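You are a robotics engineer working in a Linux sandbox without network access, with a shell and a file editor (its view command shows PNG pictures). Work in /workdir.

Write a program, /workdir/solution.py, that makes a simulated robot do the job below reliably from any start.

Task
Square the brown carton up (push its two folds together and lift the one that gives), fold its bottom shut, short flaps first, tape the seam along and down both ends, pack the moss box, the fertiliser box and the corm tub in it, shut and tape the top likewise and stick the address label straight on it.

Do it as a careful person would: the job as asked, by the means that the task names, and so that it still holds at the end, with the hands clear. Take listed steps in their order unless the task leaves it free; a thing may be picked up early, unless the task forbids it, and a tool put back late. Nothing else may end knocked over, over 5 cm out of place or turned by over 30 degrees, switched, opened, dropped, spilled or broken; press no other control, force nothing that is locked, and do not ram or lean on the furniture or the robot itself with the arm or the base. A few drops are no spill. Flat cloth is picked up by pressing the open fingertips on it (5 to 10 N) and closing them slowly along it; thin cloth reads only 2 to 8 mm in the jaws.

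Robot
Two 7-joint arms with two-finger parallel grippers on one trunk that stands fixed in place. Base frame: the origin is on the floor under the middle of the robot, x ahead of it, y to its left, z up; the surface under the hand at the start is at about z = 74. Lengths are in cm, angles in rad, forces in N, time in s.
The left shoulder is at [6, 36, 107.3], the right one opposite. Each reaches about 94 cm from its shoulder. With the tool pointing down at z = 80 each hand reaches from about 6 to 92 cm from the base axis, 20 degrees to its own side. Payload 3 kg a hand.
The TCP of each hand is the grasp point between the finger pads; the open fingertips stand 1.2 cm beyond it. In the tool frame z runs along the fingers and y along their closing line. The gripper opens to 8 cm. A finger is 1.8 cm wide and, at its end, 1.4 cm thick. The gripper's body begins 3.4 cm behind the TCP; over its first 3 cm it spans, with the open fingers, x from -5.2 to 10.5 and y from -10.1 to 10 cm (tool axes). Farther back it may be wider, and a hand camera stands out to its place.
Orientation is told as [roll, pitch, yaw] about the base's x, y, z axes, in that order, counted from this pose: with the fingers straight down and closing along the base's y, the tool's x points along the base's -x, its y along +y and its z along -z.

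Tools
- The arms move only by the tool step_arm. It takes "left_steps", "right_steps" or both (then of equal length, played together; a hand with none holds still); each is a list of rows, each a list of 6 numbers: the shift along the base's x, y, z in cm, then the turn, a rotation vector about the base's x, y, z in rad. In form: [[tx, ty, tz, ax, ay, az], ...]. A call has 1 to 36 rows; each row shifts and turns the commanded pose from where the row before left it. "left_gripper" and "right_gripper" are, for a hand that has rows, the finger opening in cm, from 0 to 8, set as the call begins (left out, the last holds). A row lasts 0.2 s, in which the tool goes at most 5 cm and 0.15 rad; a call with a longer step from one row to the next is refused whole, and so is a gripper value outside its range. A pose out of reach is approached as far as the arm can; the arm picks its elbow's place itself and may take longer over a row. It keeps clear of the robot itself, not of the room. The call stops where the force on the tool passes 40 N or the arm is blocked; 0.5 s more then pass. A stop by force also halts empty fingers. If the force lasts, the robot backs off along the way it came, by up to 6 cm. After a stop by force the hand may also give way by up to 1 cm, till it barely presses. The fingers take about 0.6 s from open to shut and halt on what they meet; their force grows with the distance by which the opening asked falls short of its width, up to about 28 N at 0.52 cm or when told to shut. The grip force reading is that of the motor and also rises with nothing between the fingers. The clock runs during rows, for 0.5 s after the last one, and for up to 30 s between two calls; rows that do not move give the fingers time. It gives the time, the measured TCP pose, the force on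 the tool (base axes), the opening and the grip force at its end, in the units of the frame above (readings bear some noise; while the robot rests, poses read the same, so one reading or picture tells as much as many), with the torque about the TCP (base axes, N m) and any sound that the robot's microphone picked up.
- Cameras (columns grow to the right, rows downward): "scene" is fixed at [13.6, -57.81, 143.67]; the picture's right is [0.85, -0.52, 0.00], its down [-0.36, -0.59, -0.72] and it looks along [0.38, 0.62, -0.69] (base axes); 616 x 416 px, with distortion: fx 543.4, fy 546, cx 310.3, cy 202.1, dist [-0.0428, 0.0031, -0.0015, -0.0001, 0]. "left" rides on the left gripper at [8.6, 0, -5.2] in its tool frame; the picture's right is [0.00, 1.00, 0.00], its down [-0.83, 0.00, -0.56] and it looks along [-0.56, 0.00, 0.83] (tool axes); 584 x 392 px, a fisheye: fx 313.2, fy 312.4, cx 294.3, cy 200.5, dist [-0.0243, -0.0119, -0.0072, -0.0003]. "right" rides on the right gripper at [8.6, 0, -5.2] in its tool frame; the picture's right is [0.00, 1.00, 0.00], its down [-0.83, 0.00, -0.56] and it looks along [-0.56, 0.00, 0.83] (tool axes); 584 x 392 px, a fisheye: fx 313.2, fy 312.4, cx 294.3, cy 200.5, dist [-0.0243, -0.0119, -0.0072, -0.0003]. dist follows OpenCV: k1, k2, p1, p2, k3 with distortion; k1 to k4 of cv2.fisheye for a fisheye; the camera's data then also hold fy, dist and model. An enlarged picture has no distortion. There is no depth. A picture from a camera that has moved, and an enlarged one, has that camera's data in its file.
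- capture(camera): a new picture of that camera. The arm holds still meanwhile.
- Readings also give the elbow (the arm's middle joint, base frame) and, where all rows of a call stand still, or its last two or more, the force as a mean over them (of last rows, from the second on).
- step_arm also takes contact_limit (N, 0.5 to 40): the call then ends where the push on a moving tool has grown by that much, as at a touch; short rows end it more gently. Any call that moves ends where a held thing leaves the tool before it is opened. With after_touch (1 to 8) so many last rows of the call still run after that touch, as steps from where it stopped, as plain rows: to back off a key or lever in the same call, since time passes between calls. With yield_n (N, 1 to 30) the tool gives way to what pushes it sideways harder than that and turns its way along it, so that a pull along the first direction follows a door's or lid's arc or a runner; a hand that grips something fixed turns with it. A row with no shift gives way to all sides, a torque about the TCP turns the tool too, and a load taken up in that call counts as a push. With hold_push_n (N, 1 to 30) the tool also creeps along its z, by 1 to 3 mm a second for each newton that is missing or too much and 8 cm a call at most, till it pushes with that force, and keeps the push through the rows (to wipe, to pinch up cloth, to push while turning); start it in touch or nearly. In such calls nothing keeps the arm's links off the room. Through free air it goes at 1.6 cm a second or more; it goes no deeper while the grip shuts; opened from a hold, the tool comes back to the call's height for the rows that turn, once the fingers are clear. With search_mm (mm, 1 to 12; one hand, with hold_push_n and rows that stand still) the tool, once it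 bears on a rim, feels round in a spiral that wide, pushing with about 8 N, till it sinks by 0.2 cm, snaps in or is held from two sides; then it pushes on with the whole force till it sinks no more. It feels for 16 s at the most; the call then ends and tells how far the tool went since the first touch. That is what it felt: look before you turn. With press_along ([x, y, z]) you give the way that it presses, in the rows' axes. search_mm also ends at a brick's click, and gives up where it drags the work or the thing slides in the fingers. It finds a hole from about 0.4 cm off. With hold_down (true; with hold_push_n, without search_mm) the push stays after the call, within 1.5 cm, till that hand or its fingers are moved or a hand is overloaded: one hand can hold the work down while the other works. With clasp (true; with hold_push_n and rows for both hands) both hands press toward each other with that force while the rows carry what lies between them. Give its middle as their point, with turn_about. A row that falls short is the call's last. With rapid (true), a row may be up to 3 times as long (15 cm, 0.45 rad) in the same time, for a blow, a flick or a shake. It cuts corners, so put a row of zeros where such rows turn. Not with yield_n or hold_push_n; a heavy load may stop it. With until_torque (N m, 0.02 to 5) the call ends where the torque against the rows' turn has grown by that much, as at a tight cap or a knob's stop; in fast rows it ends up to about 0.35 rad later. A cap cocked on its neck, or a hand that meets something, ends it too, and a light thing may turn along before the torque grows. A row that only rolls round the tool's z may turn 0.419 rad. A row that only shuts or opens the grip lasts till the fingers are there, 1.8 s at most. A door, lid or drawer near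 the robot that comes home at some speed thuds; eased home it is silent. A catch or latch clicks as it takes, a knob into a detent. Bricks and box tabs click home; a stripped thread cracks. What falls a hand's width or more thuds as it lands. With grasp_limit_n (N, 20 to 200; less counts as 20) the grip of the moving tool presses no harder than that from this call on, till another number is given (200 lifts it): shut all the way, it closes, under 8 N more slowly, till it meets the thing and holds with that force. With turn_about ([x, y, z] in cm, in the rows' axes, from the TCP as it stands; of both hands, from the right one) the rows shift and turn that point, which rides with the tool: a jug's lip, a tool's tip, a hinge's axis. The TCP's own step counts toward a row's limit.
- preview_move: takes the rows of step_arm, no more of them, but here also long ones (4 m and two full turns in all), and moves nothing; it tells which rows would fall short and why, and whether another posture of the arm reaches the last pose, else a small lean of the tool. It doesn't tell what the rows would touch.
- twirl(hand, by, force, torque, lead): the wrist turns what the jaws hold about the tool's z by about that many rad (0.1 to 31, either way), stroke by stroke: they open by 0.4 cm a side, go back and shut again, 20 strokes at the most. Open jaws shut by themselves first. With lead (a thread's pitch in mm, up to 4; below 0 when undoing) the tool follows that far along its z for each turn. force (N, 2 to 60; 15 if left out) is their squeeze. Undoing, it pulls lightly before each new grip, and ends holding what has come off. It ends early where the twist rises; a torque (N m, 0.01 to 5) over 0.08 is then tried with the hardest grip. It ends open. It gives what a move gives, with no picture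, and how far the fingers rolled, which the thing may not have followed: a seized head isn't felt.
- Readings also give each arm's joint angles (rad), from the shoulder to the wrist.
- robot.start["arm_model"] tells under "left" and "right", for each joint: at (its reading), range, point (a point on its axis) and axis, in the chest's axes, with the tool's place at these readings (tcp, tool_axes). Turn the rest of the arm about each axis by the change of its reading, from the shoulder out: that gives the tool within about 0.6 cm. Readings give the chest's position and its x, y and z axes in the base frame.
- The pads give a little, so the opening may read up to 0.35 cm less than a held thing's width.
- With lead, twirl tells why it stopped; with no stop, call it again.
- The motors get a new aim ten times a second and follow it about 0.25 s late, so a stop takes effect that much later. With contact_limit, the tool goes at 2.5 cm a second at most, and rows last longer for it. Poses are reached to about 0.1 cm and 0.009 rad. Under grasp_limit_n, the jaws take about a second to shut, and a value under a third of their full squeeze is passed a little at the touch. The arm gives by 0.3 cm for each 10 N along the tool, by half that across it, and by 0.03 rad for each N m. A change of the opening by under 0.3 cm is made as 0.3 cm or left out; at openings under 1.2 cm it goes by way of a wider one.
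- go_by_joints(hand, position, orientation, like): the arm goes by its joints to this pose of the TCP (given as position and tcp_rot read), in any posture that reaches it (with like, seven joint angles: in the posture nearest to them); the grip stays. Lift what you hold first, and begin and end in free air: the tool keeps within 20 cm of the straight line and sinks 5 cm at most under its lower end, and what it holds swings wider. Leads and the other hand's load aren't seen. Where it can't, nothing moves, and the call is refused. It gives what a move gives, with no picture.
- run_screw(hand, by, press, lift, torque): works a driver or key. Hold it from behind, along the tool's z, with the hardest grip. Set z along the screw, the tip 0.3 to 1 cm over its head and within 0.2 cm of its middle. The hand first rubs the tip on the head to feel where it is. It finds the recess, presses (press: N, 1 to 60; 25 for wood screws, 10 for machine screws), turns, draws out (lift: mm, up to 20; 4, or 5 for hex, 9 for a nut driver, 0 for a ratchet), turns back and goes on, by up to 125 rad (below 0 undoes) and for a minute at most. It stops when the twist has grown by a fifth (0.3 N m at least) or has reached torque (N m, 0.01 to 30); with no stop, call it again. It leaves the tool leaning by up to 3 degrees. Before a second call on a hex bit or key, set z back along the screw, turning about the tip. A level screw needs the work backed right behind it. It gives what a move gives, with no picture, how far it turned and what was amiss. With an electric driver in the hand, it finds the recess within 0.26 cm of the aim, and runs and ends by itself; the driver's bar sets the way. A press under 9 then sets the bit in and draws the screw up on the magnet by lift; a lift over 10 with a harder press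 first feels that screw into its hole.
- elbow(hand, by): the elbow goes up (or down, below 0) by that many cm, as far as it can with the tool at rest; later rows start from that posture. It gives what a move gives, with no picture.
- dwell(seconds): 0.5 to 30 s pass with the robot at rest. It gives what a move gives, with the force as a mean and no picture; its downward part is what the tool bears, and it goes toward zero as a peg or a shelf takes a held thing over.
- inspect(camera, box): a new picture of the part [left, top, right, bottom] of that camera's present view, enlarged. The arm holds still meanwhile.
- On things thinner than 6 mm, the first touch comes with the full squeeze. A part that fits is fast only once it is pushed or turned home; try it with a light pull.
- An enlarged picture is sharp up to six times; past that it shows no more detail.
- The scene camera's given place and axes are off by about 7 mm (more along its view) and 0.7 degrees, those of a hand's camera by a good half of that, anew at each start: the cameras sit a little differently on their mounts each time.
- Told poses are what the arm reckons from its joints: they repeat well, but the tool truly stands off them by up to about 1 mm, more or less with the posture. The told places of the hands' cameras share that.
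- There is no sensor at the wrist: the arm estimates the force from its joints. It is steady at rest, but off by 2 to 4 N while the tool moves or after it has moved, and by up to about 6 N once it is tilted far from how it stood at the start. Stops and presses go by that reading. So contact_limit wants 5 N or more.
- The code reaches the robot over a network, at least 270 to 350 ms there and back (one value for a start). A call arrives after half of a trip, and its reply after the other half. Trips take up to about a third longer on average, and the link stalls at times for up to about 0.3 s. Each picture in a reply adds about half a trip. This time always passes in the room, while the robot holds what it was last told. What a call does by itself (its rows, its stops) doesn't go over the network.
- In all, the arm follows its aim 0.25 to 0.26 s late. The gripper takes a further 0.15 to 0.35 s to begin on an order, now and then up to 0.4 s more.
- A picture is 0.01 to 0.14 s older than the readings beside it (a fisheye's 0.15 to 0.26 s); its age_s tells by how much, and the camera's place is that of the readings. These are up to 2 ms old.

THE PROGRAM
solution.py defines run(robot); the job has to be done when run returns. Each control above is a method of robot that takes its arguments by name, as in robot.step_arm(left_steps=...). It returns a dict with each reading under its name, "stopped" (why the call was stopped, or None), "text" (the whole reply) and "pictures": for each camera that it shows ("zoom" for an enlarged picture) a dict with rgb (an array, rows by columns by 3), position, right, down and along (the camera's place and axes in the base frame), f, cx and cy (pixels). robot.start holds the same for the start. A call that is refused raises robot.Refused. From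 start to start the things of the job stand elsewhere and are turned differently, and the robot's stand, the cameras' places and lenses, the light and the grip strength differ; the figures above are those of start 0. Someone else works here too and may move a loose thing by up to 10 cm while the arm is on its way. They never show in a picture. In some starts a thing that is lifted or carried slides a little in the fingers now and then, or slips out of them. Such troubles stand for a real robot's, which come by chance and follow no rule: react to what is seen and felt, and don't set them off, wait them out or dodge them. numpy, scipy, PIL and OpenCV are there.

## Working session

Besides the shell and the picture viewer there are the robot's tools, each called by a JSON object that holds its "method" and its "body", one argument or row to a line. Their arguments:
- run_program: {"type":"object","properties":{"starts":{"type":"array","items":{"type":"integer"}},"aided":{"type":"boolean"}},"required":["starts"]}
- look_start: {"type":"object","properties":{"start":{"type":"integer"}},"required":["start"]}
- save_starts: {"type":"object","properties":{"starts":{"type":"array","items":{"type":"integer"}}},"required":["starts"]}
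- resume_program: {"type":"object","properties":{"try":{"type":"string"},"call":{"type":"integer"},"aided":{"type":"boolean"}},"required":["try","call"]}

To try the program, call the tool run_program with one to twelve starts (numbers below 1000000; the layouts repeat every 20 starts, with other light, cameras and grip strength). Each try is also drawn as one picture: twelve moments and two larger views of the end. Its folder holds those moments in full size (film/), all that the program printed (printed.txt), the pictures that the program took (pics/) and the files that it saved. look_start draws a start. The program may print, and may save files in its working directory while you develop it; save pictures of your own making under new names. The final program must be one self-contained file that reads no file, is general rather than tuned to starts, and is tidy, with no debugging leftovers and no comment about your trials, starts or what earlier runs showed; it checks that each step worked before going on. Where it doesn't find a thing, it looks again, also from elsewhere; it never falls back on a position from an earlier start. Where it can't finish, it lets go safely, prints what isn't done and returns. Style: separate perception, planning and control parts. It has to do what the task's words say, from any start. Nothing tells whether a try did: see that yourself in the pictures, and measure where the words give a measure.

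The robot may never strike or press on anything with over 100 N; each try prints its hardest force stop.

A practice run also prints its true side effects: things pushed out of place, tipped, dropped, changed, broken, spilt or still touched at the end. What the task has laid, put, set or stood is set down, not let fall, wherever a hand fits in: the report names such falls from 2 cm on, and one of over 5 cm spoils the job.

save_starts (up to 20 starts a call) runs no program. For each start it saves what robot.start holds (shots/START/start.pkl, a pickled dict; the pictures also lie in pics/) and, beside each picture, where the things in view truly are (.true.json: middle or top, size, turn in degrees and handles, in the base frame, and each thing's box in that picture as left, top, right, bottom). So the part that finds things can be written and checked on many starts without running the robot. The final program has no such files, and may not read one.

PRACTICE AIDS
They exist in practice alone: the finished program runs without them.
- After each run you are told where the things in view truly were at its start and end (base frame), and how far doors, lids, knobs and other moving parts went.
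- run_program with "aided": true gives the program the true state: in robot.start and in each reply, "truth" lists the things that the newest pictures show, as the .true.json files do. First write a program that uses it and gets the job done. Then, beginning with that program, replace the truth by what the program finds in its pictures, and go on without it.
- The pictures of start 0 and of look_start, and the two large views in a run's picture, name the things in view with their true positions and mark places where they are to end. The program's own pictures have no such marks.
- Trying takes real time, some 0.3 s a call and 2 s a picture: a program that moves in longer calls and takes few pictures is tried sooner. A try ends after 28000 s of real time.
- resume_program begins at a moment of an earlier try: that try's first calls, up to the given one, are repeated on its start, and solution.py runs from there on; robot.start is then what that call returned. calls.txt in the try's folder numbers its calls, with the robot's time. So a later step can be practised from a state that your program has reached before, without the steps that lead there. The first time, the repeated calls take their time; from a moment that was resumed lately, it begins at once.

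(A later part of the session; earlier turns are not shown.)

{"method": "run_program", "body": {
  "starts": [142,145,148,151,152,155,156,157,158,159],
  "aided": true
}}

```text
start 142: the program ran to its end; ended at 646 s after 291 calls; force stops 0; side effects: none; picture: runs/089_start142/film.png
truly, at the start (base frame, cm): brown carton middle [36.2, -9.3, 74.2], turned -55.0 degrees; moss box middle [33.6, 20.3, 76.0], turned 119.0 degrees; brown carton inside top [32.9, -11.6, 80.8], turned -55.0 degrees; fertiliser box middle [39.5, 9.3, 75.5], turned -134.0 degrees; corm tub middle [29.9, 9.4, 76.6], turned -113.0 degrees; address label middle [49.5, 16.5, 81.5], turned -100.0 degrees; green tape gun middle [44.8, -42.8, 76.9], turned -15.0 degrees; brown carton back top flap middle [50.0, -15.5, 75.0], turned to 0.0 degrees (shut 90.0, open 0.0); brown carton back wall middle [43.6, -20.0, 75.0], turned to 178.0 degrees (shut 90.0, open 0.0); brown carton right bottom flap middle [39.4, -27.2, 74.4], turned to -0.0 degrees (shut 90.0, open 0.0); label feeder middle [53.5, 15.8, 77.7], turned -100.0 degrees; brown carton back bottom flap middle [37.1, -24.5, 75.0], turned to 0.0 degrees (shut 90.0, open 0.0); square post middle [58.3, -59.5, 83.2], turned -90.0 degrees; square post middle [51.7, -59.5, 83.2], turned -90.0 degrees; carton leaflet middle [76.4, -2.9, 87.3], turned -95.0 degrees; post holder middle [55.0, -59.5, 75.4], turned -90.0 degrees
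truly, at the end (base frame, cm): brown carton middle [41.6, -14.0, 85.1], turned -89.0 degrees; moss box middle [33.6, 20.3, 76.0], turned 119.0 degrees; brown carton inside top [48.2, -13.9, 89.1], turned -89.0 degrees; fertiliser box middle [62.9, 3.9, 75.5], turned -180.0 degrees; corm tub middle [29.9, 9.4, 76.6], turned -113.0 degrees; address label middle [49.5, 16.5, 81.5], turned -100.0 degrees; square post middle [58.3, -59.5, 83.2], turned -90.0 degrees; square post middle [51.7, -59.5, 83.2], turned -90.0 degrees; green tape gun middle [50.6, -49.2, 76.9], turned -6.0 degrees; post holder middle [55.0, -59.5, 75.4], turned -90.0 degrees; seedling pot middle [43.0, -59.5, 78.0], turned -170.0 degrees; brown carton left bottom flap middle [48.0, -7.2, 89.4], turned to 88.1 degrees (shut 90.0, open 0.0); brown carton left wall middle [48.1, -3.9, 85.1], turned to 88.1 degrees (shut 90.0, open 0.0); lamp leaflet middle [73.9, -79.0, 87.3], turned -90.0 degrees; label feeder middle [53.5, 15.8, 77.7], turned -100.0 degrees; seedling pot middle [34.5, -59.5, 78.0], turned 170.0 degrees
truly, parts that move: brown carton back top flap turns from 90 (shut) to 0 (open) degrees: 0 at the start, 0 to 2.7 on the way, 1.3 at the end; brown carton back wall turns from 90 (shut) to 0 (open) degrees: 178 at the start, 45 to 178 on the way, 91.9 at the end; brown carton right bottom flap turns from 90 (shut) to 0 (open) degrees: -0 at the start, -0 to 134.3 on the way, 87.8 at the end; brown carton back bottom flap turns from 90 (shut) to 0 (open) degrees: 0 at the start, -2.6 to 84.7 on the way, 48 at the end; brown carton front top flap turns from 90 (shut) to 0 (open) degrees: 0 at the start, 0 to 13 on the way, 5.3 at the end; brown carton left top flap turns from 90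 (shut) to 0 (open) degrees: 0 at the start, 0 to 0 on the way, 0 at the end; brown carton left wall turns from 90 (shut) to 0 (open) degrees: 2 at the start, 2 to 135 on the way, 88.1 at the end; brown carton right wall turns from 90 (shut) to 0 (open) degrees: 2 at the start, 2 to 89.7 on the way, 88.1 at the end

start 145: the program ran to its end; ended at 1304 s after 535 calls; force stops 0; side effects: none; picture: runs/089_start145/film.png
truly, at the start (base frame, cm): brown carton middle [43.9, -5.7, 74.2], turned -106.0 degrees; moss box middle [47.5, 16.4, 76.0], turned -98.0 degrees; brown carton inside top [40.1, -4.6, 80.8], turned -106.0 degrees; fertiliser box middle [36.7, 20.2, 75.5], turned -136.0 degrees; corm tub middle [35.1, 11.2, 76.6], turned -95.0 degrees; address label middle [57.0, 16.6, 81.5], turned -90.0 degrees; brown carton back top flap middle [47.8, -20.4, 75.0], turned to 0.0 degrees (shut 90.0, open 0.0); brown carton back wall middle [40.2, -18.2, 75.0], turned to 178.0 degrees (shut 90.0, open 0.0); green tape gun middle [49.9, -36.2, 76.9], turned 3.0 degrees; brown carton front top flap middle [51.5, -8.0, 74.2], turned to 0.0 degrees (shut 90.0, open 0.0); brown carton left top flap middle [52.1, -4.5, 74.8], turned to 0.0 degrees (shut 90.0, open 0.0); brown carton left wall middle [44.9, -2.4, 74.8], turned to 2.0 degrees (shut 90.0, open 0.0); brown carton back bottom flap middle [32.7, -16.0, 75.0], turned to 0.0 degrees (shut 90.0, open 0.0); carton leaflet middle [80.1, -15.8, 87.3], turned -94.0 degrees; label feeder middle [61.0, 16.6, 77.7], turned -90.0 degrees; brown carton front bottom flap middle [36.3, -3.5, 74.2], turned to 0.0 degrees (shut 90.0, open 0.0)
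truly, at the end (base frame, cm): brown carton middle [57.8, -7.7, 78.7], turned -103.0 degrees; address label middle [47.9, -6.3, 83.5], turned 168.0 degrees; square post middle [56.7, -59.5, 83.2], turned -90.0 degrees; square post middle [63.3, -59.5, 83.2], turned -90.0 degrees; seedling pot middle [48.0, -59.5, 78.0], turned -170.0 degrees; post holder middle [60.0, -59.5, 75.4], turned -90.0 degrees; seedling pot middle [39.5, -59.5, 78.0], turned 170.0 degrees; green tape gun middle [49.9, -36.2, 76.9], turned 3.0 degrees; lamp bar middle [60.5, -79.0, 74.7], turned -90.0 degrees; lamp leaflet middle [78.9, -79.0, 87.3], turned -90.0 degrees; lamp base middle [49.5, -79.0, 75.9], turned -90.0 degrees; light module middle [34.6, -65.2, 74.9], turned 90.0 degrees; brown carton left top flap middle [52.8, 0.3, 82.9], turned to 89.9 degrees (shut 90.0, open 0.0); label feeder middle [61.0, 16.6, 77.7], turned -90.0 degrees; brown carton left wall middle [53.5, 3.6, 78.7], turned to 88.8 degrees (shut 90.0, open 0.0); pot saucer middle [37.5, -79.0, 75.7], turned -90.0 degrees
truly, parts that move: brown carton back top flap turns from 90 (shut) to 0 (open) degrees: 0 at the start, -98.2 to 90.4 on the way, 90.2 at the end; brown carton back wall turns from 90 (shut) to 0 (open) degrees: 178 at the start, 45.2 to 178 on the way, 91.2 at the end; brown carton front top flap turns from 90 (shut) to 0 (open) degrees: 0 at the start, -99.8 to 90.4 on the way, 90.2 at the end; brown carton left top flap turns from 90 (shut) to 0 (open) degrees: 0 at the start, -4.4 to 113.1 on the way, 89.9 at the end; brown carton left wall turns from 90 (shut) to 0 (open) degrees: 2 at the start, 2 to 134.8 on the way, 88.8 at the end; brown carton back bottom flap turns from 90 (shut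) to 0 (open) degrees: 0 at the start, -1.7 to 90.4 on the way, 90 at the end; brown carton front bottom flap turns from 90 (shut) to 0 (open) degrees: 0 at the start, 0 to 90.4 on the way, 90 at the end; brown carton left bottom flap turns from 90 (shut) to 0 (open) degrees: 0 at the start, -4.4 to 133.9 on the way, 89.6 at the end

start 148: the program ran to its end; ended at 840 s after 362 calls; force stops 0; side effects: none; picture: runs/089_start148/film.png
truly, at the start (base frame, cm): brown carton middle [38.4, -1.8, 74.2], turned -97.0 degrees; moss box middle [41.9, 27.0, 76.0], turned 51.0 degrees; brown carton inside top [34.4, -1.3, 80.8], turned -97.0 degrees; fertiliser box middle [46.9, 14.4, 75.5], turned 150.0 degrees; corm tub middle [34.7, 15.5, 76.6], turned -114.0 degrees; address label middle [56.6, 24.0, 81.5], turned -94.0 degrees; brown carton front top flap middle [46.2, -2.8, 74.2], turned to 0.0 degrees (shut 90.0, open 0.0); brown carton left top flap middle [46.2, 0.7, 74.8], turned to 0.0 degrees (shut 90.0, open 0.0); brown carton back top flap middle [44.6, -15.7, 75.0], turned to 0.0 degrees (shut 90.0, open 0.0); brown carton right top flap middle [43.7, -19.1, 74.4], turned to -0.0 degrees (shut 90.0, open 0.0); brown carton left wall middle [38.8, 1.7, 74.8], turned to 2.0 degrees (shut 90.0, open 0.0); brown carton back wall middle [36.7, -14.7, 75.0], turned to 178.0 degrees (shut 90.0, open 0.0); carton leaflet middle [80.3, -2.9, 87.3], turned -93.0 degrees; brown carton right wall middle [36.3, -18.2, 74.4], turned to 2.0 degrees (shut 90.0, open 0.0); label feeder middle [60.6, 23.7, 77.7], turned -94.0 degrees; brown carton left bottom flap middle [31.4, 2.6, 74.8], turned to 0.0 degrees (shut 90.0, open 0.0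)
truly, at the end (base frame, cm): brown carton middle [42.6, -9.6, 85.1], turned -95.0 degrees; moss box middle [41.9, 27.0, 76.0], turned 51.0 degrees; brown carton inside top [49.2, -10.1, 89.1], turned -95.0 degrees; fertiliser box middle [66.1, 8.6, 75.5], turned 150.0 degrees; corm tub middle [34.7, 15.5, 76.6], turned -114.0 degrees; address label middle [56.6, 24.0, 81.5], turned -94.0 degrees; square post middle [56.7, -54.5, 83.2], turned -90.0 degrees; square post middle [63.3, -54.5, 83.2], turned -90.0 degrees; seedling pot middle [48.0, -54.5, 78.0], turned -170.0 degrees; post holder middle [60.0, -54.5, 75.4], turned -90.0 degrees; seedling pot middle [39.5, -54.5, 78.0], turned 170.0 degrees; brown carton left bottom flap middle [49.7, -3.4, 89.4], turned to 87.7 degrees (shut 90.0, open 0.0); green tape gun middle [48.9, -37.5, 76.9], turned -14.0 degrees; lamp bar middle [60.5, -74.0, 74.7], turned -90.0 degrees; brown carton left wall middle [50.0, -0.1, 85.1], turned to 88.6 degrees (shut 90.0, open 0.0); lamp leaflet middle [78.9, -74.0, 87.3], turned -90.0 degrees
truly, parts that move: brown carton front top flap turns from 90 (shut) to 0 (open) degrees: 0 at the start, 0 to 15.6 on the way, 6.8 at the end; brown carton left top flap turns from 90 (shut) to 0 (open) degrees: 0 at the start, 0 to 0 on the way, 0 at the end; brown carton back top flap turns from 90 (shut) to 0 (open) degrees: 0 at the start, 0 to 3.2 on the way, 1.4 at the end; brown carton right top flap turns from 90 (shut) to 0 (open) degrees: -0 at the start, -0 to -0 on the way, -0 at the end; brown carton left wall turns from 90 (shut) to 0 (open) degrees: 2 at the start, 2 to 134.9 on the way, 88.6 at the end; brown carton back wall turns from 90 (shut) to 0 (open) degrees: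 178 at the start, 45.1 to 178 on the way, 91.4 at the end; brown carton right wall turns from 90 (shut) to 0 (open) degrees: 2 at the start, 2 to 134.9 on the way, 88.6 at the end; brown carton left bottom flap turns from 90 (shut) to 0 (open) degrees: 0 at the start, -4.4 to 134.1 on the way, 87.7 at the end

start 151: the program ran to its end; ended at 1355 s after 554 calls; force stops 0; side effects: none; picture: runs/089_start151/film.png
truly, at the start (base frame, cm): brown carton middle [52.1, -9.2, 74.2], turned -88.0 degrees; moss box middle [44.0, 16.6, 76.0], turned 12.0 degrees; brown carton inside top [48.2, -9.4, 80.8], turned -88.0 degrees; fertiliser box middle [56.5, 11.8, 75.5], turned -96.0 degrees; corm tub middle [45.4, 6.5, 76.6], turned -26.0 degrees; address label middle [66.3, 11.2, 81.5], turned -83.0 degrees; brown carton back bottom flap middle [44.8, -22.6, 75.0], turned to 0.0 degrees (shut 90.0, open 0.0); brown carton back wall middle [52.7, -22.2, 75.0], turned to 178.0 degrees (shut 90.0, open 0.0); brown carton right bottom flap middle [45.4, -26.0, 74.4], turned to -0.0 degrees (shut 90.0, open 0.0); brown carton right wall middle [52.9, -25.7, 74.4], turned to 2.0 degrees (shut 90.0, open 0.0); brown carton front bottom flap middle [44.3, -9.6, 74.2], turned to 0.0 degrees (shut 90.0, open 0.0); brown carton back top flap middle [60.6, -21.9, 75.0], turned to 0.0 degrees (shut 90.0, open 0.0); brown carton left bottom flap middle [44.5, -6.1, 74.8], turned to 0.0 degrees (shut 90.0, open 0.0); brown carton left wall middle [52.0, -5.7, 74.8], turned to 2.0 degrees (shut 90.0, open 0.0); label feeder middle [70.3, 11.7, 77.7], turned -83.0 degrees; brown carton right top flap middle [60.3, -25.4, 74.4], turned to -0.0 degrees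 (shut 90.0, open 0.0)
truly, at the end (base frame, cm): brown carton middle [59.5, -18.8, 78.7], turned -100.0 degrees; address label middle [49.6, -17.7, 83.5], turned 170.0 degrees; square post middle [66.7, -64.5, 83.2], turned -90.0 degrees; square post middle [73.3, -64.5, 83.2], turned -90.0 degrees; seedling pot middle [58.0, -64.5, 78.0], turned -170.0 degrees; seedling pot middle [49.5, -64.5, 78.0], turned 170.0 degrees; green tape gun middle [60.0, -46.8, 76.9], turned -1.0 degrees; post holder middle [70.0, -64.5, 75.4], turned -90.0 degrees; light module middle [44.6, -70.2, 74.9], turned 90.0 degrees; brown carton right top flap middle [51.8, -24.4, 82.9], turned to 89.9 degrees (shut 90.0, open 0.0); brown carton right wall middle [51.2, -27.7, 78.7], turned to 89.8 degrees (shut 90.0, open 0.0); brown carton left top flap middle [54.0, -10.9, 82.9], turned to 89.9 degrees (shut 90.0, open 0.0); lamp base middle [59.5, -84.0, 75.9], turned -90.0 degrees; pot saucer middle [47.5, -84.0, 75.7], turned -90.0 degrees; brown carton left wall middle [54.6, -7.6, 78.7], turned to 89.8 degrees (shut 90.0, open 0.0); lamp bar middle [70.5, -84.0, 74.7], turned -90.0 degrees
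truly, parts that move: brown carton back bottom flap turns from 90 (shut) to 0 (open) degrees: 0 at the start, 0 to 90.4 on the way, 90 at the end; brown carton back wall turns from 90 (shut) to 0 (open) degrees: 178 at the start, 45 to 178 on the way, 90.2 at the end; brown carton right bottom flap turns from 90 (shut) to 0 (open) degrees: -0 at the start, -0 to 134.1 on the way, 89.6 at the end; brown carton right wall turns from 90 (shut) to 0 (open) degrees: 2 at the start, 2 to 135 on the way, 89.8 at the end; brown carton front bottom flap turns from 90 (shut) to 0 (open) degrees: 0 at the start, 0 to 90.4 on the way, 90 at the end; brown carton back top flap turns from 90 (shut) to 0 (open) degrees: 0 at the start, -97.7 to 90.4 on the way, 90.3 at the end; brown carton left bottom flap turns from 90 (shut) to 0 (open) degrees: 0 at the start, -4.4 to 134.5 on the way, 89.6 at the end; brown carton left wall turns from 90 (shut) to 0 (open) degrees: 2 at the start, 2 to 135 on the way, 89.8 at the end

start 152: the program ran to its end; ended at 1298 s after 518 calls; force stops 0; side effects: none; picture: runs/089_start152/film.png
truly, at the start (base frame, cm): brown carton middle [51.5, -12.4, 74.2], turned -95.0 degrees; moss box middle [56.0, 15.7, 76.0], turned -64.0 degrees; brown carton inside top [47.5, -12.0, 80.8], turned -95.0 degrees; fertiliser box middle [53.2, 4.5, 75.5], turned 119.0 degrees; corm tub middle [44.0, 13.1, 76.6], turned 51.0 degrees; address label middle [65.7, 11.3, 81.5], turned -88.0 degrees; brown carton back wall middle [50.4, -25.3, 75.0], turned to 178.0 degrees (shut 90.0, open 0.0); brown carton back top flap middle [58.3, -25.9, 75.0], turned to 0.0 degrees (shut 90.0, open 0.0); label feeder middle [69.7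, 11.4, 77.7], turned -88.0 degrees; green tape gun middle [56.9, -43.1, 76.9], turned -2.0 degrees; brown carton back bottom flap middle [42.6, -24.7, 75.0], turned to 0.0 degrees (shut 90.0, open 0.0); brown carton front top flap middle [59.3, -13.0, 74.2], turned to 0.0 degrees (shut 90.0, open 0.0); brown carton left wall middle [51.8, -8.9, 74.8], turned to 2.0 degrees (shut 90.0, open 0.0); brown carton left top flap middle [59.2, -9.5, 74.8], turned to 0.0 degrees (shut 90.0, open 0.0); brown carton front bottom flap middle [43.6, -11.7, 74.2], turned to 0.0 degrees (shut 90.0, open 0.0); brown carton left bottom flap middle [44.3, -8.3, 74.8], turned to 0.0 degrees (shut 90.0, open 0.0)
truly, at the end (base frame, cm): brown carton middle [58.6, -15.1, 78.7], turned -102.0 degrees; address label middle [48.8, -13.9, 83.5], turned 169.0 degrees; square post middle [66.7, -64.5, 83.2], turned -90.0 degrees; square post middle [73.3, -64.5, 83.2], turned -90.0 degrees; seedling pot middle [58.0, -64.5, 78.0], turned -170.0 degrees; seedling pot middle [49.5, -64.5, 78.0], turned 170.0 degrees; green tape gun middle [57.2, -43.1, 76.9], turned -2.0 degrees; post holder middle [70.0, -64.5, 75.4], turned -90.0 degrees; light module middle [44.6, -70.2, 74.9], turned 90.0 degrees; brown carton left top flap middle [53.5, -7.1, 82.9], turned to 90.0 degrees (shut 90.0, open 0.0); lamp base middle [59.5, -84.0, 75.9], turned -90.0 degrees; pot saucer middle [47.5, -84.0, 75.7], turned -90.0 degrees; brown carton left wall middle [54.1, -3.8, 78.7], turned to 89.5 degrees (shut 90.0, open 0.0); brown carton back top flap middle [48.8, -13.1, 83.3], turned to 90.3 degrees (shut 90.0, open 0.0); brown carton right top flap middle [50.7, -20.5, 82.9], turned to 89.9 degrees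 (shut 90.0, open 0.0); lamp bar middle [70.5, -84.0, 74.7], turned -90.0 degrees
truly, parts that move: brown carton back wall turns from 90 (shut) to 0 (open) degrees: 178 at the start, 45.2 to 178 on the way, 90.5 at the end; brown carton back top flap turns from 90 (shut) to 0 (open) degrees: 0 at the start, -98.4 to 90.5 on the way, 90.3 at the end; brown carton back bottom flap turns from 90 (shut) to 0 (open) degrees: 0 at the start, -0.7 to 90.4 on the way, 90 at the end; brown carton front top flap turns from 90 (shut) to 0 (open) degrees: 0 at the start, -98.5 to 90.4 on the way, 90.2 at the end; brown carton left wall turns from 90 (shut) to 0 (open) degrees: 2 at the start, 2 to 134.8 on the way, 89.5 at the end; brown carton left top flap turns from 90 (shut) to 0 (open) degrees: 0 at the start, -4.4 to 114.8 on the way, 90 at the end; brown carton front bottom flap turns from 90 (shut) to 0 (open) degrees: 0 at the start, 0 to 90.4 on the way, 90 at the end; brown carton left bottom flap turns from 90 (shut) to 0 (open) degrees: 0 at the start, -4.4 to 133.9 on the way, 89.6 at the end

start 155: the program ran to its end; ended at 1414 s after 580 calls; force stops 0; side effects: none; picture: runs/089_start155/film.png
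truly, at the start (base frame, cm): brown carton middle [47.0, -15.8, 74.2], turned -91.0 degrees; moss box middle [40.9, 11.2, 76.0], turned 112.0 degrees; brown carton inside top [43.0, -15.7, 80.8], turned -91.0 degrees; fertiliser box middle [39.6, 2.1, 75.5], turned 29.0 degrees; corm tub middle [29.9, 3.0, 76.6], turned 123.0 degrees; address label middle [50.2, 7.8, 81.5], turned -89.0 degrees; brown carton back top flap middle [54.6, -28.9, 75.0], turned to 0.0 degrees (shut 90.0, open 0.0); brown carton back wall middle [46.7, -28.7, 75.0], turned to 178.0 degrees (shut 90.0, open 0.0); label feeder middle [54.2, 7.8, 77.7], turned -89.0 degrees; green tape gun middle [44.8, -49.1, 76.9], turned 21.0 degrees; brown carton back bottom flap middle [38.8, -28.6, 75.0], turned to 0.0 degrees (shut 90.0, open 0.0); brown carton front top flap middle [54.9, -15.9, 74.2], turned to 0.0 degrees (shut 90.0, open 0.0); brown carton left top flap middle [54.6, -12.4, 74.8], turned to 0.0 degrees (shut 90.0, open 0.0); brown carton left wall middle [47.1, -12.2, 74.8], turned to 2.0 degrees (shut 90.0, open 0.0); brown carton front bottom flap middle [39.1, -15.6, 74.2], turned to 0.0 degrees (shut 90.0, open 0.0); carton leaflet middle [76.8, -17.0, 87.3], turned -93.0 degrees
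truly, at the end (base frame, cm): brown carton middle [57.8, -19.6, 78.7], turned -104.0 degrees; address label middle [48.3, -18.1, 83.5], turned 167.0 degrees; square post middle [58.3, -69.5, 83.2], turned -90.0 degrees; square post middle [51.7, -69.5, 83.2], turned -90.0 degrees; green tape gun middle [45.0, -49.0, 76.9], turned 21.0 degrees; post holder middle [55.0, -69.5, 75.4], turned -90.0 degrees; seedling pot middle [43.0, -69.5, 78.0], turned -170.0 degrees; label feeder middle [54.2, 7.8, 77.7], turned -90.0 degrees; seedling pot middle [34.5, -69.5, 78.0], turned 170.0 degrees; brown carton right top flap middle [49.5, -24.9, 82.9], turned to 89.9 degrees (shut 90.0, open 0.0); brown carton right wall middle [48.8, -28.2, 78.7], turned to 88.0 degrees (shut 90.0, open 0.0); brown carton left top flap middle [53.0, -11.6, 82.9], turned to 89.9 degrees (shut 90.0, open 0.0); brown carton left wall middle [53.6, -8.4, 78.7], turned to 88.0 degrees (shut 90.0, open 0.0); lamp leaflet middle [73.9, -89.0, 87.3], turned -90.0 degrees; brown carton back top flap middle [47.9, -17.7, 83.3], turned to 90.3 degrees (shut 90.0, open 0.0)
truly, parts that move: brown carton back top flap turns from 90 (shut) to 0 (open) degrees: 0 at the start, -98.3 to 90.4 on the way, 90.3 at the end; brown carton back wall turns from 90 (shut) to 0 (open) degrees: 178 at the start, 45.1 to 178 on the way, 92 at the end; brown carton back bottom flap turns from 90 (shut) to 0 (open) degrees: 0 at the start, -1.2 to 90.4 on the way, 90 at the end; brown carton front top flap turns from 90 (shut) to 0 (open) degrees: 0 at the start, -100.8 to 90.4 on the way, 90.2 at the end; brown carton left top flap turns from 90 (shut) to 0 (open) degrees: 0 at the start, -4.4 to 113.9 on the way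, 89.9 at the end; brown carton left wall turns from 90 (shut) to 0 (open) degrees: 2 at the start, 2 to 134.9 on the way, 88 at the end; brown carton front bottom flap turns from 90 (shut) to 0 (open) degrees: 0 at the start, -0.1 to 90.4 on the way, 90 at the end; brown carton left bottom flap turns from 90 (shut) to 0 (open) degrees: 0 at the start, -4.4 to 133.9 on the way, 89.6 at the end

start 156: the program ran to its end; ended at 1215 s after 499 calls; force stops 0; side effects: none; picture: runs/089_start156/film.png
truly, at the start (base frame, cm): brown carton middle [46.3, -8.7, 74.2], turned -107.0 degrees; moss box middle [50.7, 20.8, 76.0], turned -178.0 degrees; brown carton inside top [42.5, -7.5, 80.8], turned -107.0 degrees; fertiliser box middle [50.4, 8.2, 75.5], turned 41.0 degrees; corm tub middle [40.1, 19.6, 76.6], turned 119.0 degrees; address label middle [63.3, 18.0, 81.5], turned -85.0 degrees; brown carton back top flap middle [50.1, -23.4, 75.0], turned to 0.0 degrees (shut 90.0, open 0.0); brown carton front top flap middle [53.9, -11.0, 74.2], turned to 0.0 degrees (shut 90.0, open 0.0); brown carton left top flap middle [54.5, -7.5, 74.8], turned to 0.0 degrees (shut 90.0, open 0.0); brown carton back wall middle [42.6, -21.1, 75.0], turned to 178.0 degrees (shut 90.0, open 0.0); carton leaflet middle [80.7, -12.3, 87.3], turned -92.0 degrees; brown carton left wall middle [47.3, -5.3, 74.8], turned to 2.0 degrees (shut 90.0, open 0.0); label feeder middle [67.2, 18.3, 77.7], turned -85.0 degrees; green tape gun middle [51.8, -42.9, 76.9], turned 2.0 degrees; brown carton back bottom flap middle [35.0, -18.8, 75.0], turned to 0.0 degrees (shut 90.0, open 0.0); brown carton front bottom flap middle [38.8, -6.4, 74.2], turned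 to 0.0 degrees (shut 90.0, open 0.0)
truly, at the end (base frame, cm): brown carton middle [57.3, -14.5, 78.7], turned -102.0 degrees; address label middle [47.2, -13.3, 83.5], turned 169.0 degrees; square post middle [61.7, -59.5, 83.2], turned -90.0 degrees; square post middle [68.3, -59.5, 83.2], turned -90.0 degrees; seedling pot middle [53.0, -59.5, 78.0], turned -170.0 degrees; seedling pot middle [44.5, -59.5, 78.0], turned 170.0 degrees; post holder middle [65.0, -59.5, 75.4], turned -90.0 degrees; green tape gun middle [51.9, -42.9, 76.9], turned 2.0 degrees; light module middle [39.6, -65.2, 74.9], turned 90.0 degrees; lamp base middle [54.5, -79.0, 75.9], turned -90.0 degrees; lamp bar middle [65.5, -79.0, 74.7], turned -90.0 degrees; brown carton left top flap middle [52.2, -6.5, 82.9], turned to 90.0 degrees (shut 90.0, open 0.0); pot saucer middle [42.5, -79.0, 75.7], turned -90.0 degrees; lamp leaflet middle [83.9, -79.0, 87.3], turned -90.0 degrees; brown carton left wall middle [52.8, -3.3, 78.7], turned to 88.8 degrees (shut 90.0, open 0.0); brown carton back top flap middle [47.4, -12.7, 83.3], turned to 90.3 degrees (shut 90.0, open 0.0)
truly, parts that move: brown carton back top flap turns from 90 (shut) to 0 (open) degrees: 0 at the start, -99.1 to 90.4 on the way, 90.3 at the end; brown carton front top flap turns from 90 (shut) to 0 (open) degrees: 0 at the start, -99.4 to 90.4 on the way, 90.2 at the end; brown carton left top flap turns from 90 (shut) to 0 (open) degrees: 0 at the start, -4.4 to 114.4 on the way, 90 at the end; brown carton back wall turns from 90 (shut) to 0 (open) degrees: 178 at the start, 45.2 to 178 on the way, 91.2 at the end; brown carton left wall turns from 90 (shut) to 0 (open) degrees: 2 at the start, 2 to 134.8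 on the way, 88.8 at the end; brown carton back bottom flap turns from 90 (shut) to 0 (open) degrees: 0 at the start, 0 to 90.4 on the way, 90 at the end; brown carton front bottom flap turns from 90 (shut) to 0 (open) degrees: 0 at the start, -0.3 to 90.4 on the way, 90 at the end; brown carton left bottom flap turns from 90 (shut) to 0 (open) degrees: 0 at the start, -4.5 to 133.7 on the way, 89.6 at the end

start 157: the program ran to its end; ended at 1344 s after 553 calls; force stops 0; side effects: none; picture: runs/089_start157/film.png
truly, at the start (base frame, cm): brown carton middle [45.9, -1.3, 74.2], turned -43.0 degrees; moss box middle [35.9, 25.7, 76.0], turned -84.0 degrees; brown carton inside top [43.2, -4.2, 80.8], turned -43.0 degrees; fertiliser box middle [47.2, 24.3, 75.5], turned 87.0 degrees; corm tub middle [36.7, 15.6, 76.6], turned 102.0 degrees; address label middle [53.8, 18.8, 81.5], turned -90.0 degrees; brown carton back wall middle [55.4, -10.1, 75.0], turned to 178.0 degrees (shut 90.0, open 0.0); brown carton back top flap middle [60.7, -4.4, 75.0], turned to 0.0 degrees (shut 90.0, open 0.0); brown carton back bottom flap middle [50.0, -15.9, 75.0], turned to 0.0 degrees (shut 90.0, open 0.0); carton leaflet middle [84.6, -2.0, 87.3], turned -88.0 degrees; brown carton front top flap middle [51.2, 4.5, 74.2], turned to 0.0 degrees (shut 90.0, open 0.0); brown carton left wall middle [43.3, 1.1, 74.8], turned to 2.0 degrees (shut 90.0, open 0.0); brown carton front bottom flap middle [40.5, -7.0, 74.2], turned to 0.0 degrees (shut 90.0, open 0.0); brown carton left top flap middle [48.4, 6.6, 74.8], turned to 0.0 degrees (shut 90.0, open 0.0); brown carton left bottom flap middle [38.2, -4.4, 74.8], turned to 0.0 degrees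 (shut 90.0, open 0.0); green tape gun middle [51.4, -36.3, 76.9], turned -1.0 degrees
truly, at the end (base frame, cm): brown carton middle [57.5, -8.1, 78.7], turned -103.0 degrees; address label middle [47.6, -6.6, 83.5], turned 167.0 degrees; square post middle [56.7, -54.5, 83.2], turned -90.0 degrees; square post middle [63.3, -54.5, 83.2], turned -90.0 degrees; seedling pot middle [48.0, -54.5, 78.0], turned -170.0 degrees; post holder middle [60.0, -54.5, 75.4], turned -90.0 degrees; seedling pot middle [39.5, -54.5, 78.0], turned 170.0 degrees; lamp bar middle [60.5, -74.0, 74.7], turned -90.0 degrees; lamp leaflet middle [78.9, -74.0, 87.3], turned -90.0 degrees; lamp base middle [49.5, -74.0, 75.9], turned -90.0 degrees; green tape gun middle [51.5, -36.2, 76.9], turned -2.0 degrees; light module middle [34.6, -60.2, 74.9], turned 90.0 degrees; label feeder middle [57.7, 18.9, 77.7], turned -90.0 degrees; pot saucer middle [37.5, -74.0, 75.7], turned -90.0 degrees; brown carton left top flap middle [52.6, 0.0, 82.9], turned to 89.9 degrees (shut 90.0, open 0.0); brown carton left wall middle [53.2, 3.2, 78.7], turned to 88.8 degrees (shut 90.0, open 0.0)
truly, parts that move: brown carton back wall turns from 90 (shut) to 0 (open) degrees: 178 at the start, 45 to 178 on the way, 91.2 at the end; brown carton back top flap turns from 90 (shut) to 0 (open) degrees: 0 at the start, -98.7 to 90.4 on the way, 90.3 at the end; brown carton back bottom flap turns from 90 (shut) to 0 (open) degrees: 0 at the start, -1.2 to 90.4 on the way, 90 at the end; brown carton front top flap turns from 90 (shut) to 0 (open) degrees: 0 at the start, -99.6 to 90.4 on the way, 90.2 at the end; brown carton left wall turns from 90 (shut) to 0 (open) degrees: 2 at the start, 2 to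 135 on the way, 88.8 at the end; brown carton front bottom flap turns from 90 (shut) to 0 (open) degrees: 0 at the start, -0.5 to 90.4 on the way, 90 at the end; brown carton left top flap turns from 90 (shut) to 0 (open) degrees: 0 at the start, -4.5 to 113.5 on the way, 89.9 at the end; brown carton left bottom flap turns from 90 (shut) to 0 (open) degrees: 0 at the start, -4.4 to 134 on the way, 89.6 at the end

start 158: the program ran to its end; ended at 1341 s after 555 calls; force stops 0; side effects: none; picture: runs/089_start158/film.png
truly, at the start (base frame, cm): brown carton middle [37.1, -14.3, 74.2], turned -75.0 degrees; moss box middle [31.6, 9.0, 76.0], turned -79.0 degrees; brown carton inside top [33.3, -15.4, 80.8], turned -75.0 degrees; fertiliser box middle [36.9, 1.1, 75.5], turned -7.0 degrees; corm tub middle [46.1, 2.6, 76.6], turned 83.0 degrees; address label middle [53.8, 8.3, 81.5], turned -92.0 degrees; label feeder middle [57.8, 8.1, 77.7], turned -92.0 degrees; carton leaflet middle [76.7, -24.7, 87.3], turned -81.0 degrees; brown carton back top flap middle [48.2, -24.8, 75.0], turned to 0.0 degrees (shut 90.0, open 0.0); brown carton back wall middle [40.6, -26.8, 75.0], turned to 178.0 degrees (shut 90.0, open 0.0); brown carton front top flap middle [44.7, -12.2, 74.2], turned to 0.0 degrees (shut 90.0, open 0.0); green tape gun middle [43.6, -53.6, 76.9], turned -18.0 degrees; brown carton left top flap middle [43.4, -9.0, 74.8], turned to 0.0 degrees (shut 90.0, open 0.0); brown carton back bottom flap middle [32.9, -28.9, 75.0], turned to 0.0 degrees (shut 90.0, open 0.0); brown carton left wall middle [36.2, -10.9, 74.8], turned to 2.0 degrees (shut 90.0, open 0.0)
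truly, at the end (base frame, cm): brown carton middle [53.2, -21.9, 78.7], turned -107.0 degrees; address label middle [43.6, -19.6, 83.5], turned 163.0 degrees; square post middle [58.3, -69.5, 83.2], turned -90.0 degrees; square post middle [51.7, -69.5, 83.2], turned -90.0 degrees; green tape gun middle [43.8, -53.5, 76.9], turned -19.0 degrees; post holder middle [55.0, -69.5, 75.4], turned -90.0 degrees; seedling pot middle [43.0, -69.5, 78.0], turned -170.0 degrees; seedling pot middle [34.5, -69.5, 78.0], turned 170.0 degrees; label feeder middle [57.8, 8.1, 77.7], turned -92.0 degrees; brown carton left top flap middle [48.9, -13.5, 82.9], turned to 90.0 degrees (shut 90.0, open 0.0); brown carton right top flap middle [44.7, -26.6, 82.9], turned to 90.0 degrees (shut 90.0, open 0.0); brown carton right wall middle [43.7, -29.7, 78.7], turned to 88.7 degrees (shut 90.0, open 0.0); brown carton left wall middle [49.8, -10.3, 78.7], turned to 88.7 degrees (shut 90.0, open 0.0); brown carton back top flap middle [43.5, -19.1, 83.3], turned to 90.3 degrees (shut 90.0, open 0.0); lamp leaflet middle [73.9, -89.0, 87.3], turned -90.0 degrees; brown carton front top flap middle [50.0, -20.9, 83.3], turned to 90.2 degrees (shut 90.0, open 0.0)
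truly, parts that move: brown carton back top flap turns from 90 (shut) to 0 (open) degrees: 0 at the start, -98.4 to 90.4 on the way, 90.3 at the end; brown carton back wall turns from 90 (shut) to 0 (open) degrees: 178 at the start, 45.1 to 178 on the way, 91.3 at the end; brown carton front top flap turns from 90 (shut) to 0 (open) degrees: 0 at the start, -100.1 to 90.4 on the way, 90.2 at the end; brown carton left top flap turns from 90 (shut) to 0 (open) degrees: 0 at the start, -4.4 to 114.1 on the way, 90 at the end; brown carton back bottom flap turns from 90 (shut) to 0 (open) degrees: 0 at the start, -0.4 to 90.4 on the way, 90 at the end; brown carton left wall turns from 90 (shut) to 0 (open) degrees: 2 at the start, 2 to 134.9 on the way, 88.7 at the end; brown carton front bottom flap turns from 90 (shut) to 0 (open) degrees: 0 at the start, 0 to 90.4 on the way, 90 at the end; brown carton left bottom flap turns from 90 (shut) to 0 (open) degrees: 0 at the start, -4.4 to 134.3 on the way, 89.6 at the end

start 159: the program ran to its end; ended at 930 s after 384 calls; force stops 0; side effects: cp corms on the floor; picture: runs/089_start159/film.png
truly, at the start (base frame, cm): brown carton middle [54.5, -12.6, 74.2], turned -89.0 degrees; moss box middle [44.6, 6.3, 76.0], turned -68.0 degrees; brown carton inside top [50.5, -12.6, 80.8], turned -89.0 degrees; fertiliser box middle [55.1, 5.7, 75.5], turned -96.0 degrees; corm tub middle [37.6, -10.2, 76.6], turned -108.0 degrees; address label middle [62.1, 8.6, 81.5], turned -101.0 degrees; label feeder middle [66.1, 7.8, 77.7], turned -101.0 degrees; green tape gun middle [53.9, -43.3, 76.9], turned 17.0 degrees; brown carton back wall middle [54.7, -25.5, 75.0], turned to 178.0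 degrees (shut 90.0, open 0.0); brown carton back top flap middle [62.6, -25.4, 75.0], turned to 0.0 degrees (shut 90.0, open 0.0); brown carton back bottom flap middle [46.8, -25.7, 75.0], turned to 0.0 degrees (shut 90.0, open 0.0); brown carton left wall middle [54.4, -9.0, 74.8], turned to 2.0 degrees (shut 90.0, open 0.0); brown carton left top flap middle [61.9, -8.9, 74.8], turned to 0.0 degrees (shut 90.0, open 0.0); brown carton left bottom flap middle [46.9, -9.2, 74.8], turned to 0.0 degrees (shut 90.0, open 0.0); brown carton front top flap middle [62.4, -12.4, 74.2], turned to 0.0 degrees (shut 90.0, open 0.0); square post middle [61.7, -69.5, 83.2], turned -90.0 degrees
truly, at the end (base frame, cm): brown carton middle [57.8, -14.2, 78.7], turned -102.0 degrees; moss box middle [50.6, -16.8, 76.7], turned 167.0 degrees; brown carton inside top [51.2, -12.9, 74.8], turned -102.0 degrees; fertiliser box middle [55.1, 5.7, 75.5], turned -96.0 degrees; address label middle [62.1, 8.6, 81.5], turned -101.0 degrees; brown carton left top flap middle [53.2, -2.9, 86.2], turned to -0.2 degrees (shut 90.0, open 0.0); label feeder middle [66.1, 7.8, 77.7], turned -101.0 degrees; brown carton left wall middle [53.2, -2.9, 78.7], turned to 89.9 degrees (shut 90.0, open 0.0); square post middle [61.7, -69.5, 83.2], turned -90.0 degrees; brown carton left bottom flap middle [52.6, -6.1, 74.6], turned to 89.8 degrees (shut 90.0, open 0.0); brown carton back top flap middle [41.9, -11.0, 85.1], turned to -56.7 degrees (shut 90.0, open 0.0); square post middle [68.3, -69.5, 83.2], turned -90.0 degrees; brown carton back wall middle [44.7, -11.5, 78.7], turned to 90.1 degrees (shut 90.0, open 0.0); seedling pot middle [53.0, -69.5, 78.0], turned -170.0 degrees; brown carton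 front top flap middle [60.5, -14.8, 85.1], turned to -56.3 degrees (shut 90.0, open 0.0); green tape gun middle [54.0, -43.4, 76.9], turned 17.0 degrees
truly, parts that move: brown carton back wall turns from 90 (shut) to 0 (open) degrees: 178 at the start, 45.2 to 178 on the way, 90.1 at the end; brown carton back top flap turns from 90 (shut) to 0 (open) degrees: 0 at the start, -98.1 to 2.4 on the way, -56.7 at the end; brown carton back bottom flap turns from 90 (shut) to 0 (open) degrees: 0 at the start, -1.2 to 90.4 on the way, 90 at the end; brown carton left wall turns from 90 (shut) to 0 (open) degrees: 2 at the start, 2 to 134.8 on the way, 89.9 at the end; brown carton left top flap turns from 90 (shut) to 0 (open) degrees: 0 at the start, -4.3 to 0.2 on the way, -0.2 at the end; brown carton left bottom flap turns from 90 (shut) to 0 (open) degrees: 0 at the start, -4.3 to 134.3 on the way, 89.8 at the end; brown carton front top flap turns from 90 (shut) to 0 (open) degrees: 0 at the start, -97.5 to 15.6 on the way, -56.3 at the end; brown carton front bottom flap turns from 90 (shut) to 0 (open) degrees: 0 at the start, -0.1 to 90.4 on the way, 90.2 at the end
```

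```bash
cd /workdir && ./sm 089
```

```text
== 089_start142 none:0 
3 T: tape the bottom: no way found for the left arm.
1 T: tape the bottom:  (right hand): the held thing left the tool; the commanded pose is now the measured one.
1 Not done: tape the bottom; lay the carton down; stand it upright; spread the top's long flaps; pack the moss b
== 089_start145 none:0  4.5 6.2 -0.2 -0.1;  5.5 8.0 -0.1 0.0; 
1 The job is done.
== 089_start148 none:0 
1 T: make room:  in row 3 (left hand): the held thing left the tool; the commanded pose is now the measured one.
4 T: tape the bottom: the left hand fell short of its aim.
1 Not done: tape the bottom; lay the carton down; stand it upright; spread the top's long flaps; pack the moss b
== 089_start151 none:0  4.0 6.0 0.0 -0.1;  6.0 8.0 0.1 0.0; 
1 The job is done.
== 089_start152 none:0  4.5 6.8 -0.1 0.0;  6.2 8.0 0.0 0.0; 
1 The job is done.
== 089_start155 none:0  4.0 6.0 0.0 0.0;  4.0 8.0 -0.1 0.0; 
1 T: make room:  in row 1 (left hand): the held thing left the tool; the commanded pose is now the measured one.
1 T: tape the bottom:  (right hand): the held thing left the tool; the commanded pose is now the measured one.
1 T: pack the fertiliser box:  in row 3 (left hand): the held thing left the tool; the commanded pose is now the
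1 The job is done.
== 089_start156 none:0  4.8 7.5 -0.1 0.0;  6.0 8.0 0.1 -0.1; 
1 The job is done.
== 089_start157 none:0  4.2 6.2 -0.2 -0.2;  5.5 8.0 -0.2 0.0; 
1 The job is done.
== 089_start158 none:0  4.5 5.8 -0.1 0.0;  3.8 8.0 -0.1 0.0; 
1 T: tape the top:  (right hand): the held thing left the tool; the commanded pose is now the measured one.
1 The job is done.
== 089_start159 none:1  4.2 6.2 0.0 -0.1; 
1 CRASH tempt(*steps[0]):
1 TypeError: can't multiply sequence by non-int of type 'numpy.bool'
```

```bash
cd /workdir && echo 142; grep -n "PLACES" runs/089_start142/log.txt; sed -n '/STEP 6/,$p' runs/089_start142/log.txt | grep -v capt | cut -c1-135 | head -14; echo 148; grep PLACES runs/089_start148/log.txt; grep -B8 -m1 "fell short" runs/089_start148/log.txt | cut -c1-135; echo 159; grep -E "PLACES|MOVED|FIT Art|STEP" runs/089_start159/log.txt | cut -c1-150; tail -32 runs/089_start159/log.txt | cut -c1-150
```

```text
142
45:  PLACES ['(48.0 -14.2 -91.0)', '(40.5 -15.7 -81.0)', '(49.5 -11.2 -101.0)', '(42.0 -14.2 -86.0)']
STEP 6 tape the bottom call 169 t=388
  #170 go_b take_gun:442 R(37.1 -43.3 97.7) F(-0 -0 -2) o4.99 q(-0.1 -0.5 -0.1 2.8 -0.1 1.0 -0.4)
  FIT Gun  (44.8 -42.7 -15.0) v1 ERR 0.03 0.07 0.0 | z76.9 tilt0
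  #172 go_b travel:28 R(63.6 -40.6 111.0) F(0 -0 -2) o4.99 q(0.6 -0.2 -0.7 2.3 0.8 0.6 -1.1)
  #173 go_b travel:28 R(40.4 -43.3 85.9) F(-1 -1 -1) o4.99 q(1.7 0.4 -1.6 2.9 1.6 0.3 -1.1)
  FIT Gun  (45.0 -42.8 -15.0) v1 ERR 0.23 0.03 0.0 | z76.9 tilt0
  #175 step take_gun:453 R(40.3 -43.3 79.8) F(-2 0 -2) o4.50
  #176 step take_gun:454 R(40.3 -43.3 76.9) F(-1 0 -0) o4.50
  #177 step take_gun:456 R(40.3 -43.3 76.9) F(-0 -1 0) o2.19
  #178 step take_gun:462 R(40.2 -43.3 79.9) F(-0 0 -4) o2.21
  #179 step take_gun:463 R(40.3 -43.4 85.8) F(-1 -1 -4) o2.21
  #180 go_b travel:28 R(50.0 -39.5 91.8) F(-2 -1 -5) o2.19 q(1.1 -0.2 -1.0 2.7 1.1 -0.0 -1.0)
  #181 go_b travel:28 R(40.3 -43.3 106.9) F(-0 -0 -4) o2.21 q(-0.1 -0.8 -0.1 2.9 -0.1 0.8 0.1)
PRINT Trouble while trying to tape the bottom: no way found for the left arm.
148
  PLACES ['(49.5 -10.5 -96.0)', '(48.0 -9.0 -81.0)', '(51.0 -7.5 -101.0)', '(46.5 -9.0 -91.0)']
  #190 step take_gun:463 R(44.4 -38.2 85.8) F(0 0 -5) o2.20
  #191 go_b travel:28 R(46.1 -37.4 98.3) F(-1 2 -4) o2.20 q(-0.3 -0.4 0.3 2.8 -0.5 0.5 0.4)
  #192 go_b travel:28 R(44.4 -38.1 107.0) F(1 1 -3) o2.20 q(-0.1 -0.7 0.0 2.8 -0.1 0.7 0.2)
  #193 go_b travel:28 L(52.4 6.4 102.5) F(-1 1 0) o5.04 q(1.1 0.1 -0.6 2.0 0.2 1.1 0.9)
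  #194 go_b travel:28 L(50.2 -7.1 102.7) F(2 -2 1) o5.04 q(1.8 0.6 -1.1 1.8 0.0 1.1 1.3)
  #195 go_b travel:28 L(50.0 -10.8 100.3) F(2 1 -2) o5.04 q(2.0 0.9 -1.2 1.8 0.1 1.0 1.4)
  REFUSED go_by_joints it found no way there; nothing moved
  #196 step travel:28 L(49.2 -13.6 100.2) F(3 1 0) o5.04
PRINT Trouble while trying to tape the bottom: the left hand fell short of its aim.
159
STEP 0 look the bench over call 0 t=0
  FIT Article moss (44.7 6.2 21.9) v3 ERR 0.05 -0.11 -0.1 | z76.0 tilt0
  FIT Article fert (55.2 5.6 83.8) v3 ERR -0.08 -0.10 -0.2 | z75.5 tilt0
  FIT Article corm (37.6 -10.3 0.0) v3 ERR -0.03 -0.09 -72.0 | z76.6 tilt0
STEP 1 make room call 21 t=34
  FIT Article moss (44.8 6.3 22.2) v1 ERR 0.22 -0.08 0.2 | z76.0 tilt0
  PLACES ['(49.5 -14.7 -91.0)', '(45.0 -11.7 -86.0)', '(51.0 -13.2 -101.0)', '(43.5 -16.2 -96.0)']
STEP 2 square the carton call 34 t=94
  MOVED moss box (44.6 6.3 76.0) -> (39.0 10.9 76.0)
  MOVED corm tub (37.6 -10.2 76.6) -> (45.5 -15.7 2.5)
STEP 3 stand it bottom up call 94 t=225
STEP 4 fold the bottom's short flaps call 115 t=272
STEP 5 fold the bottom's long flaps call 136 t=329
STEP 6 tape the bottom call 186 t=456
STEP 7 lay the carton down call 267 t=662
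STEP 8 stand it upright call 310 t=759
STEP 9 spread the top's long flaps call 330 t=805
STEP 10 pack the moss box call 349 t=859
  FIT Article moss (39.1 10.7 90.3) v1 ERR -0.16 -0.09 1.3 | z76.0 tilt0
  MOVED moss box (39.0 10.9 76.0) -> (50.6 -16.8 76.7)
STEP 11 pack the fertiliser box call 367 t=896
  FIT Article fert (55.3 5.7 83.8) v1 ERR -0.01 -0.16 -0.2 | z75.5 tilt0
  FIT Article fert None v1 ERR -0.01 -0.16 -0.2 | z75.5 tilt0
  FIT Article fert (55.3 5.7 83.4) v1 ERR -0.02 -0.17 -0.6 | z75.5 tilt0
  FIT Article fert (55.2 5.7 83.8) v3 ERR -0.03 -0.15 -0.2 | z75.5 tilt0
  #375 go_b travel:28 L(55.4 7.8 85.6) F(1 -0 1) o7.99 q(-0.4 0.6 0.8 2.2 -0.4 0.5 -2.5)
  #376 capt close_in:109 
  FIT Article fert None v1 ERR -0.01 -0.16 -0.2 | z75.5 tilt0
  #377 go_b look_for_article:85 L(56.0 12.0 86.8) F(2 -2 -1) o7.99 q(-0.3 0.4 0.7 2.2 -0.3 0.5 -2.0)
  #378 go_b look_for_article:85 L(45.1 9.3 103.2) F(-1 0 -0) o7.99 q(0.3 -0.1 0.3 2.3 0.1 1.1 0.2)
  #379 capt look_for_article:85 
  FIT Article fert (55.3 5.7 83.4) v1 ERR -0.02 -0.17 -0.6 | z75.5 tilt0
  #380 go_b look_for_article:88 L(47.9 -3.2 94.2) F(1 0 -1) o7.99 q(0.5 0.2 0.3 2.1 -0.2 0.8 1.8)
  #381 capt look_for_article:88 
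  #382 go_b look_for_article:88 L(40.8 -10.4 98.2) F(1 -1 -1) o7.99 q(0.6 0.2 0.4 2.1 -0.2 0.8 1.3)
  #383 go_b look_for_article:88 L(51.4 16.5 94.2) F(-0 0 0) o7.99 q(0.1 0.0 0.3 2.4 0.1 0.6 -0.9)
  #384 capt look_for_article:88 
  FIT Article fert (55.2 5.7 83.8) v3 ERR -0.03 -0.15 -0.2 | z75.5 tilt0
CRASH tempt(*steps[0]):
                    ~~~~~~~~~~~^^^^^^^^^^^
  File "solution.py", line 2436, in attempt
    step()
    ~~~~^^
  File "solution.py", line 2606, in step
    try: fn()
         ~~^^
  File "solution.py", line 2111, in pack
    article, grip = self.take(name)
                    ~~~~~~~~~^^^^^^
  File "solution.py", line 1893, in take
    article, grip = self.close_in(name, pitches)
                    ~~~~~~~~~~~~~^^^^^^^^^^^^^^^
  File "solution.py", line 1876, in close_in
    failed += [grip] * self.world.goods[name].near(article, 1.0, 360)
              ~~~~~~~^~~~~~~~~~~~~~~~~~~~~~~~~~~~~~~~~~~~~~~~~~~~~~~~
TypeError: can't multiply sequence by non-int of type 'numpy.bool'
```

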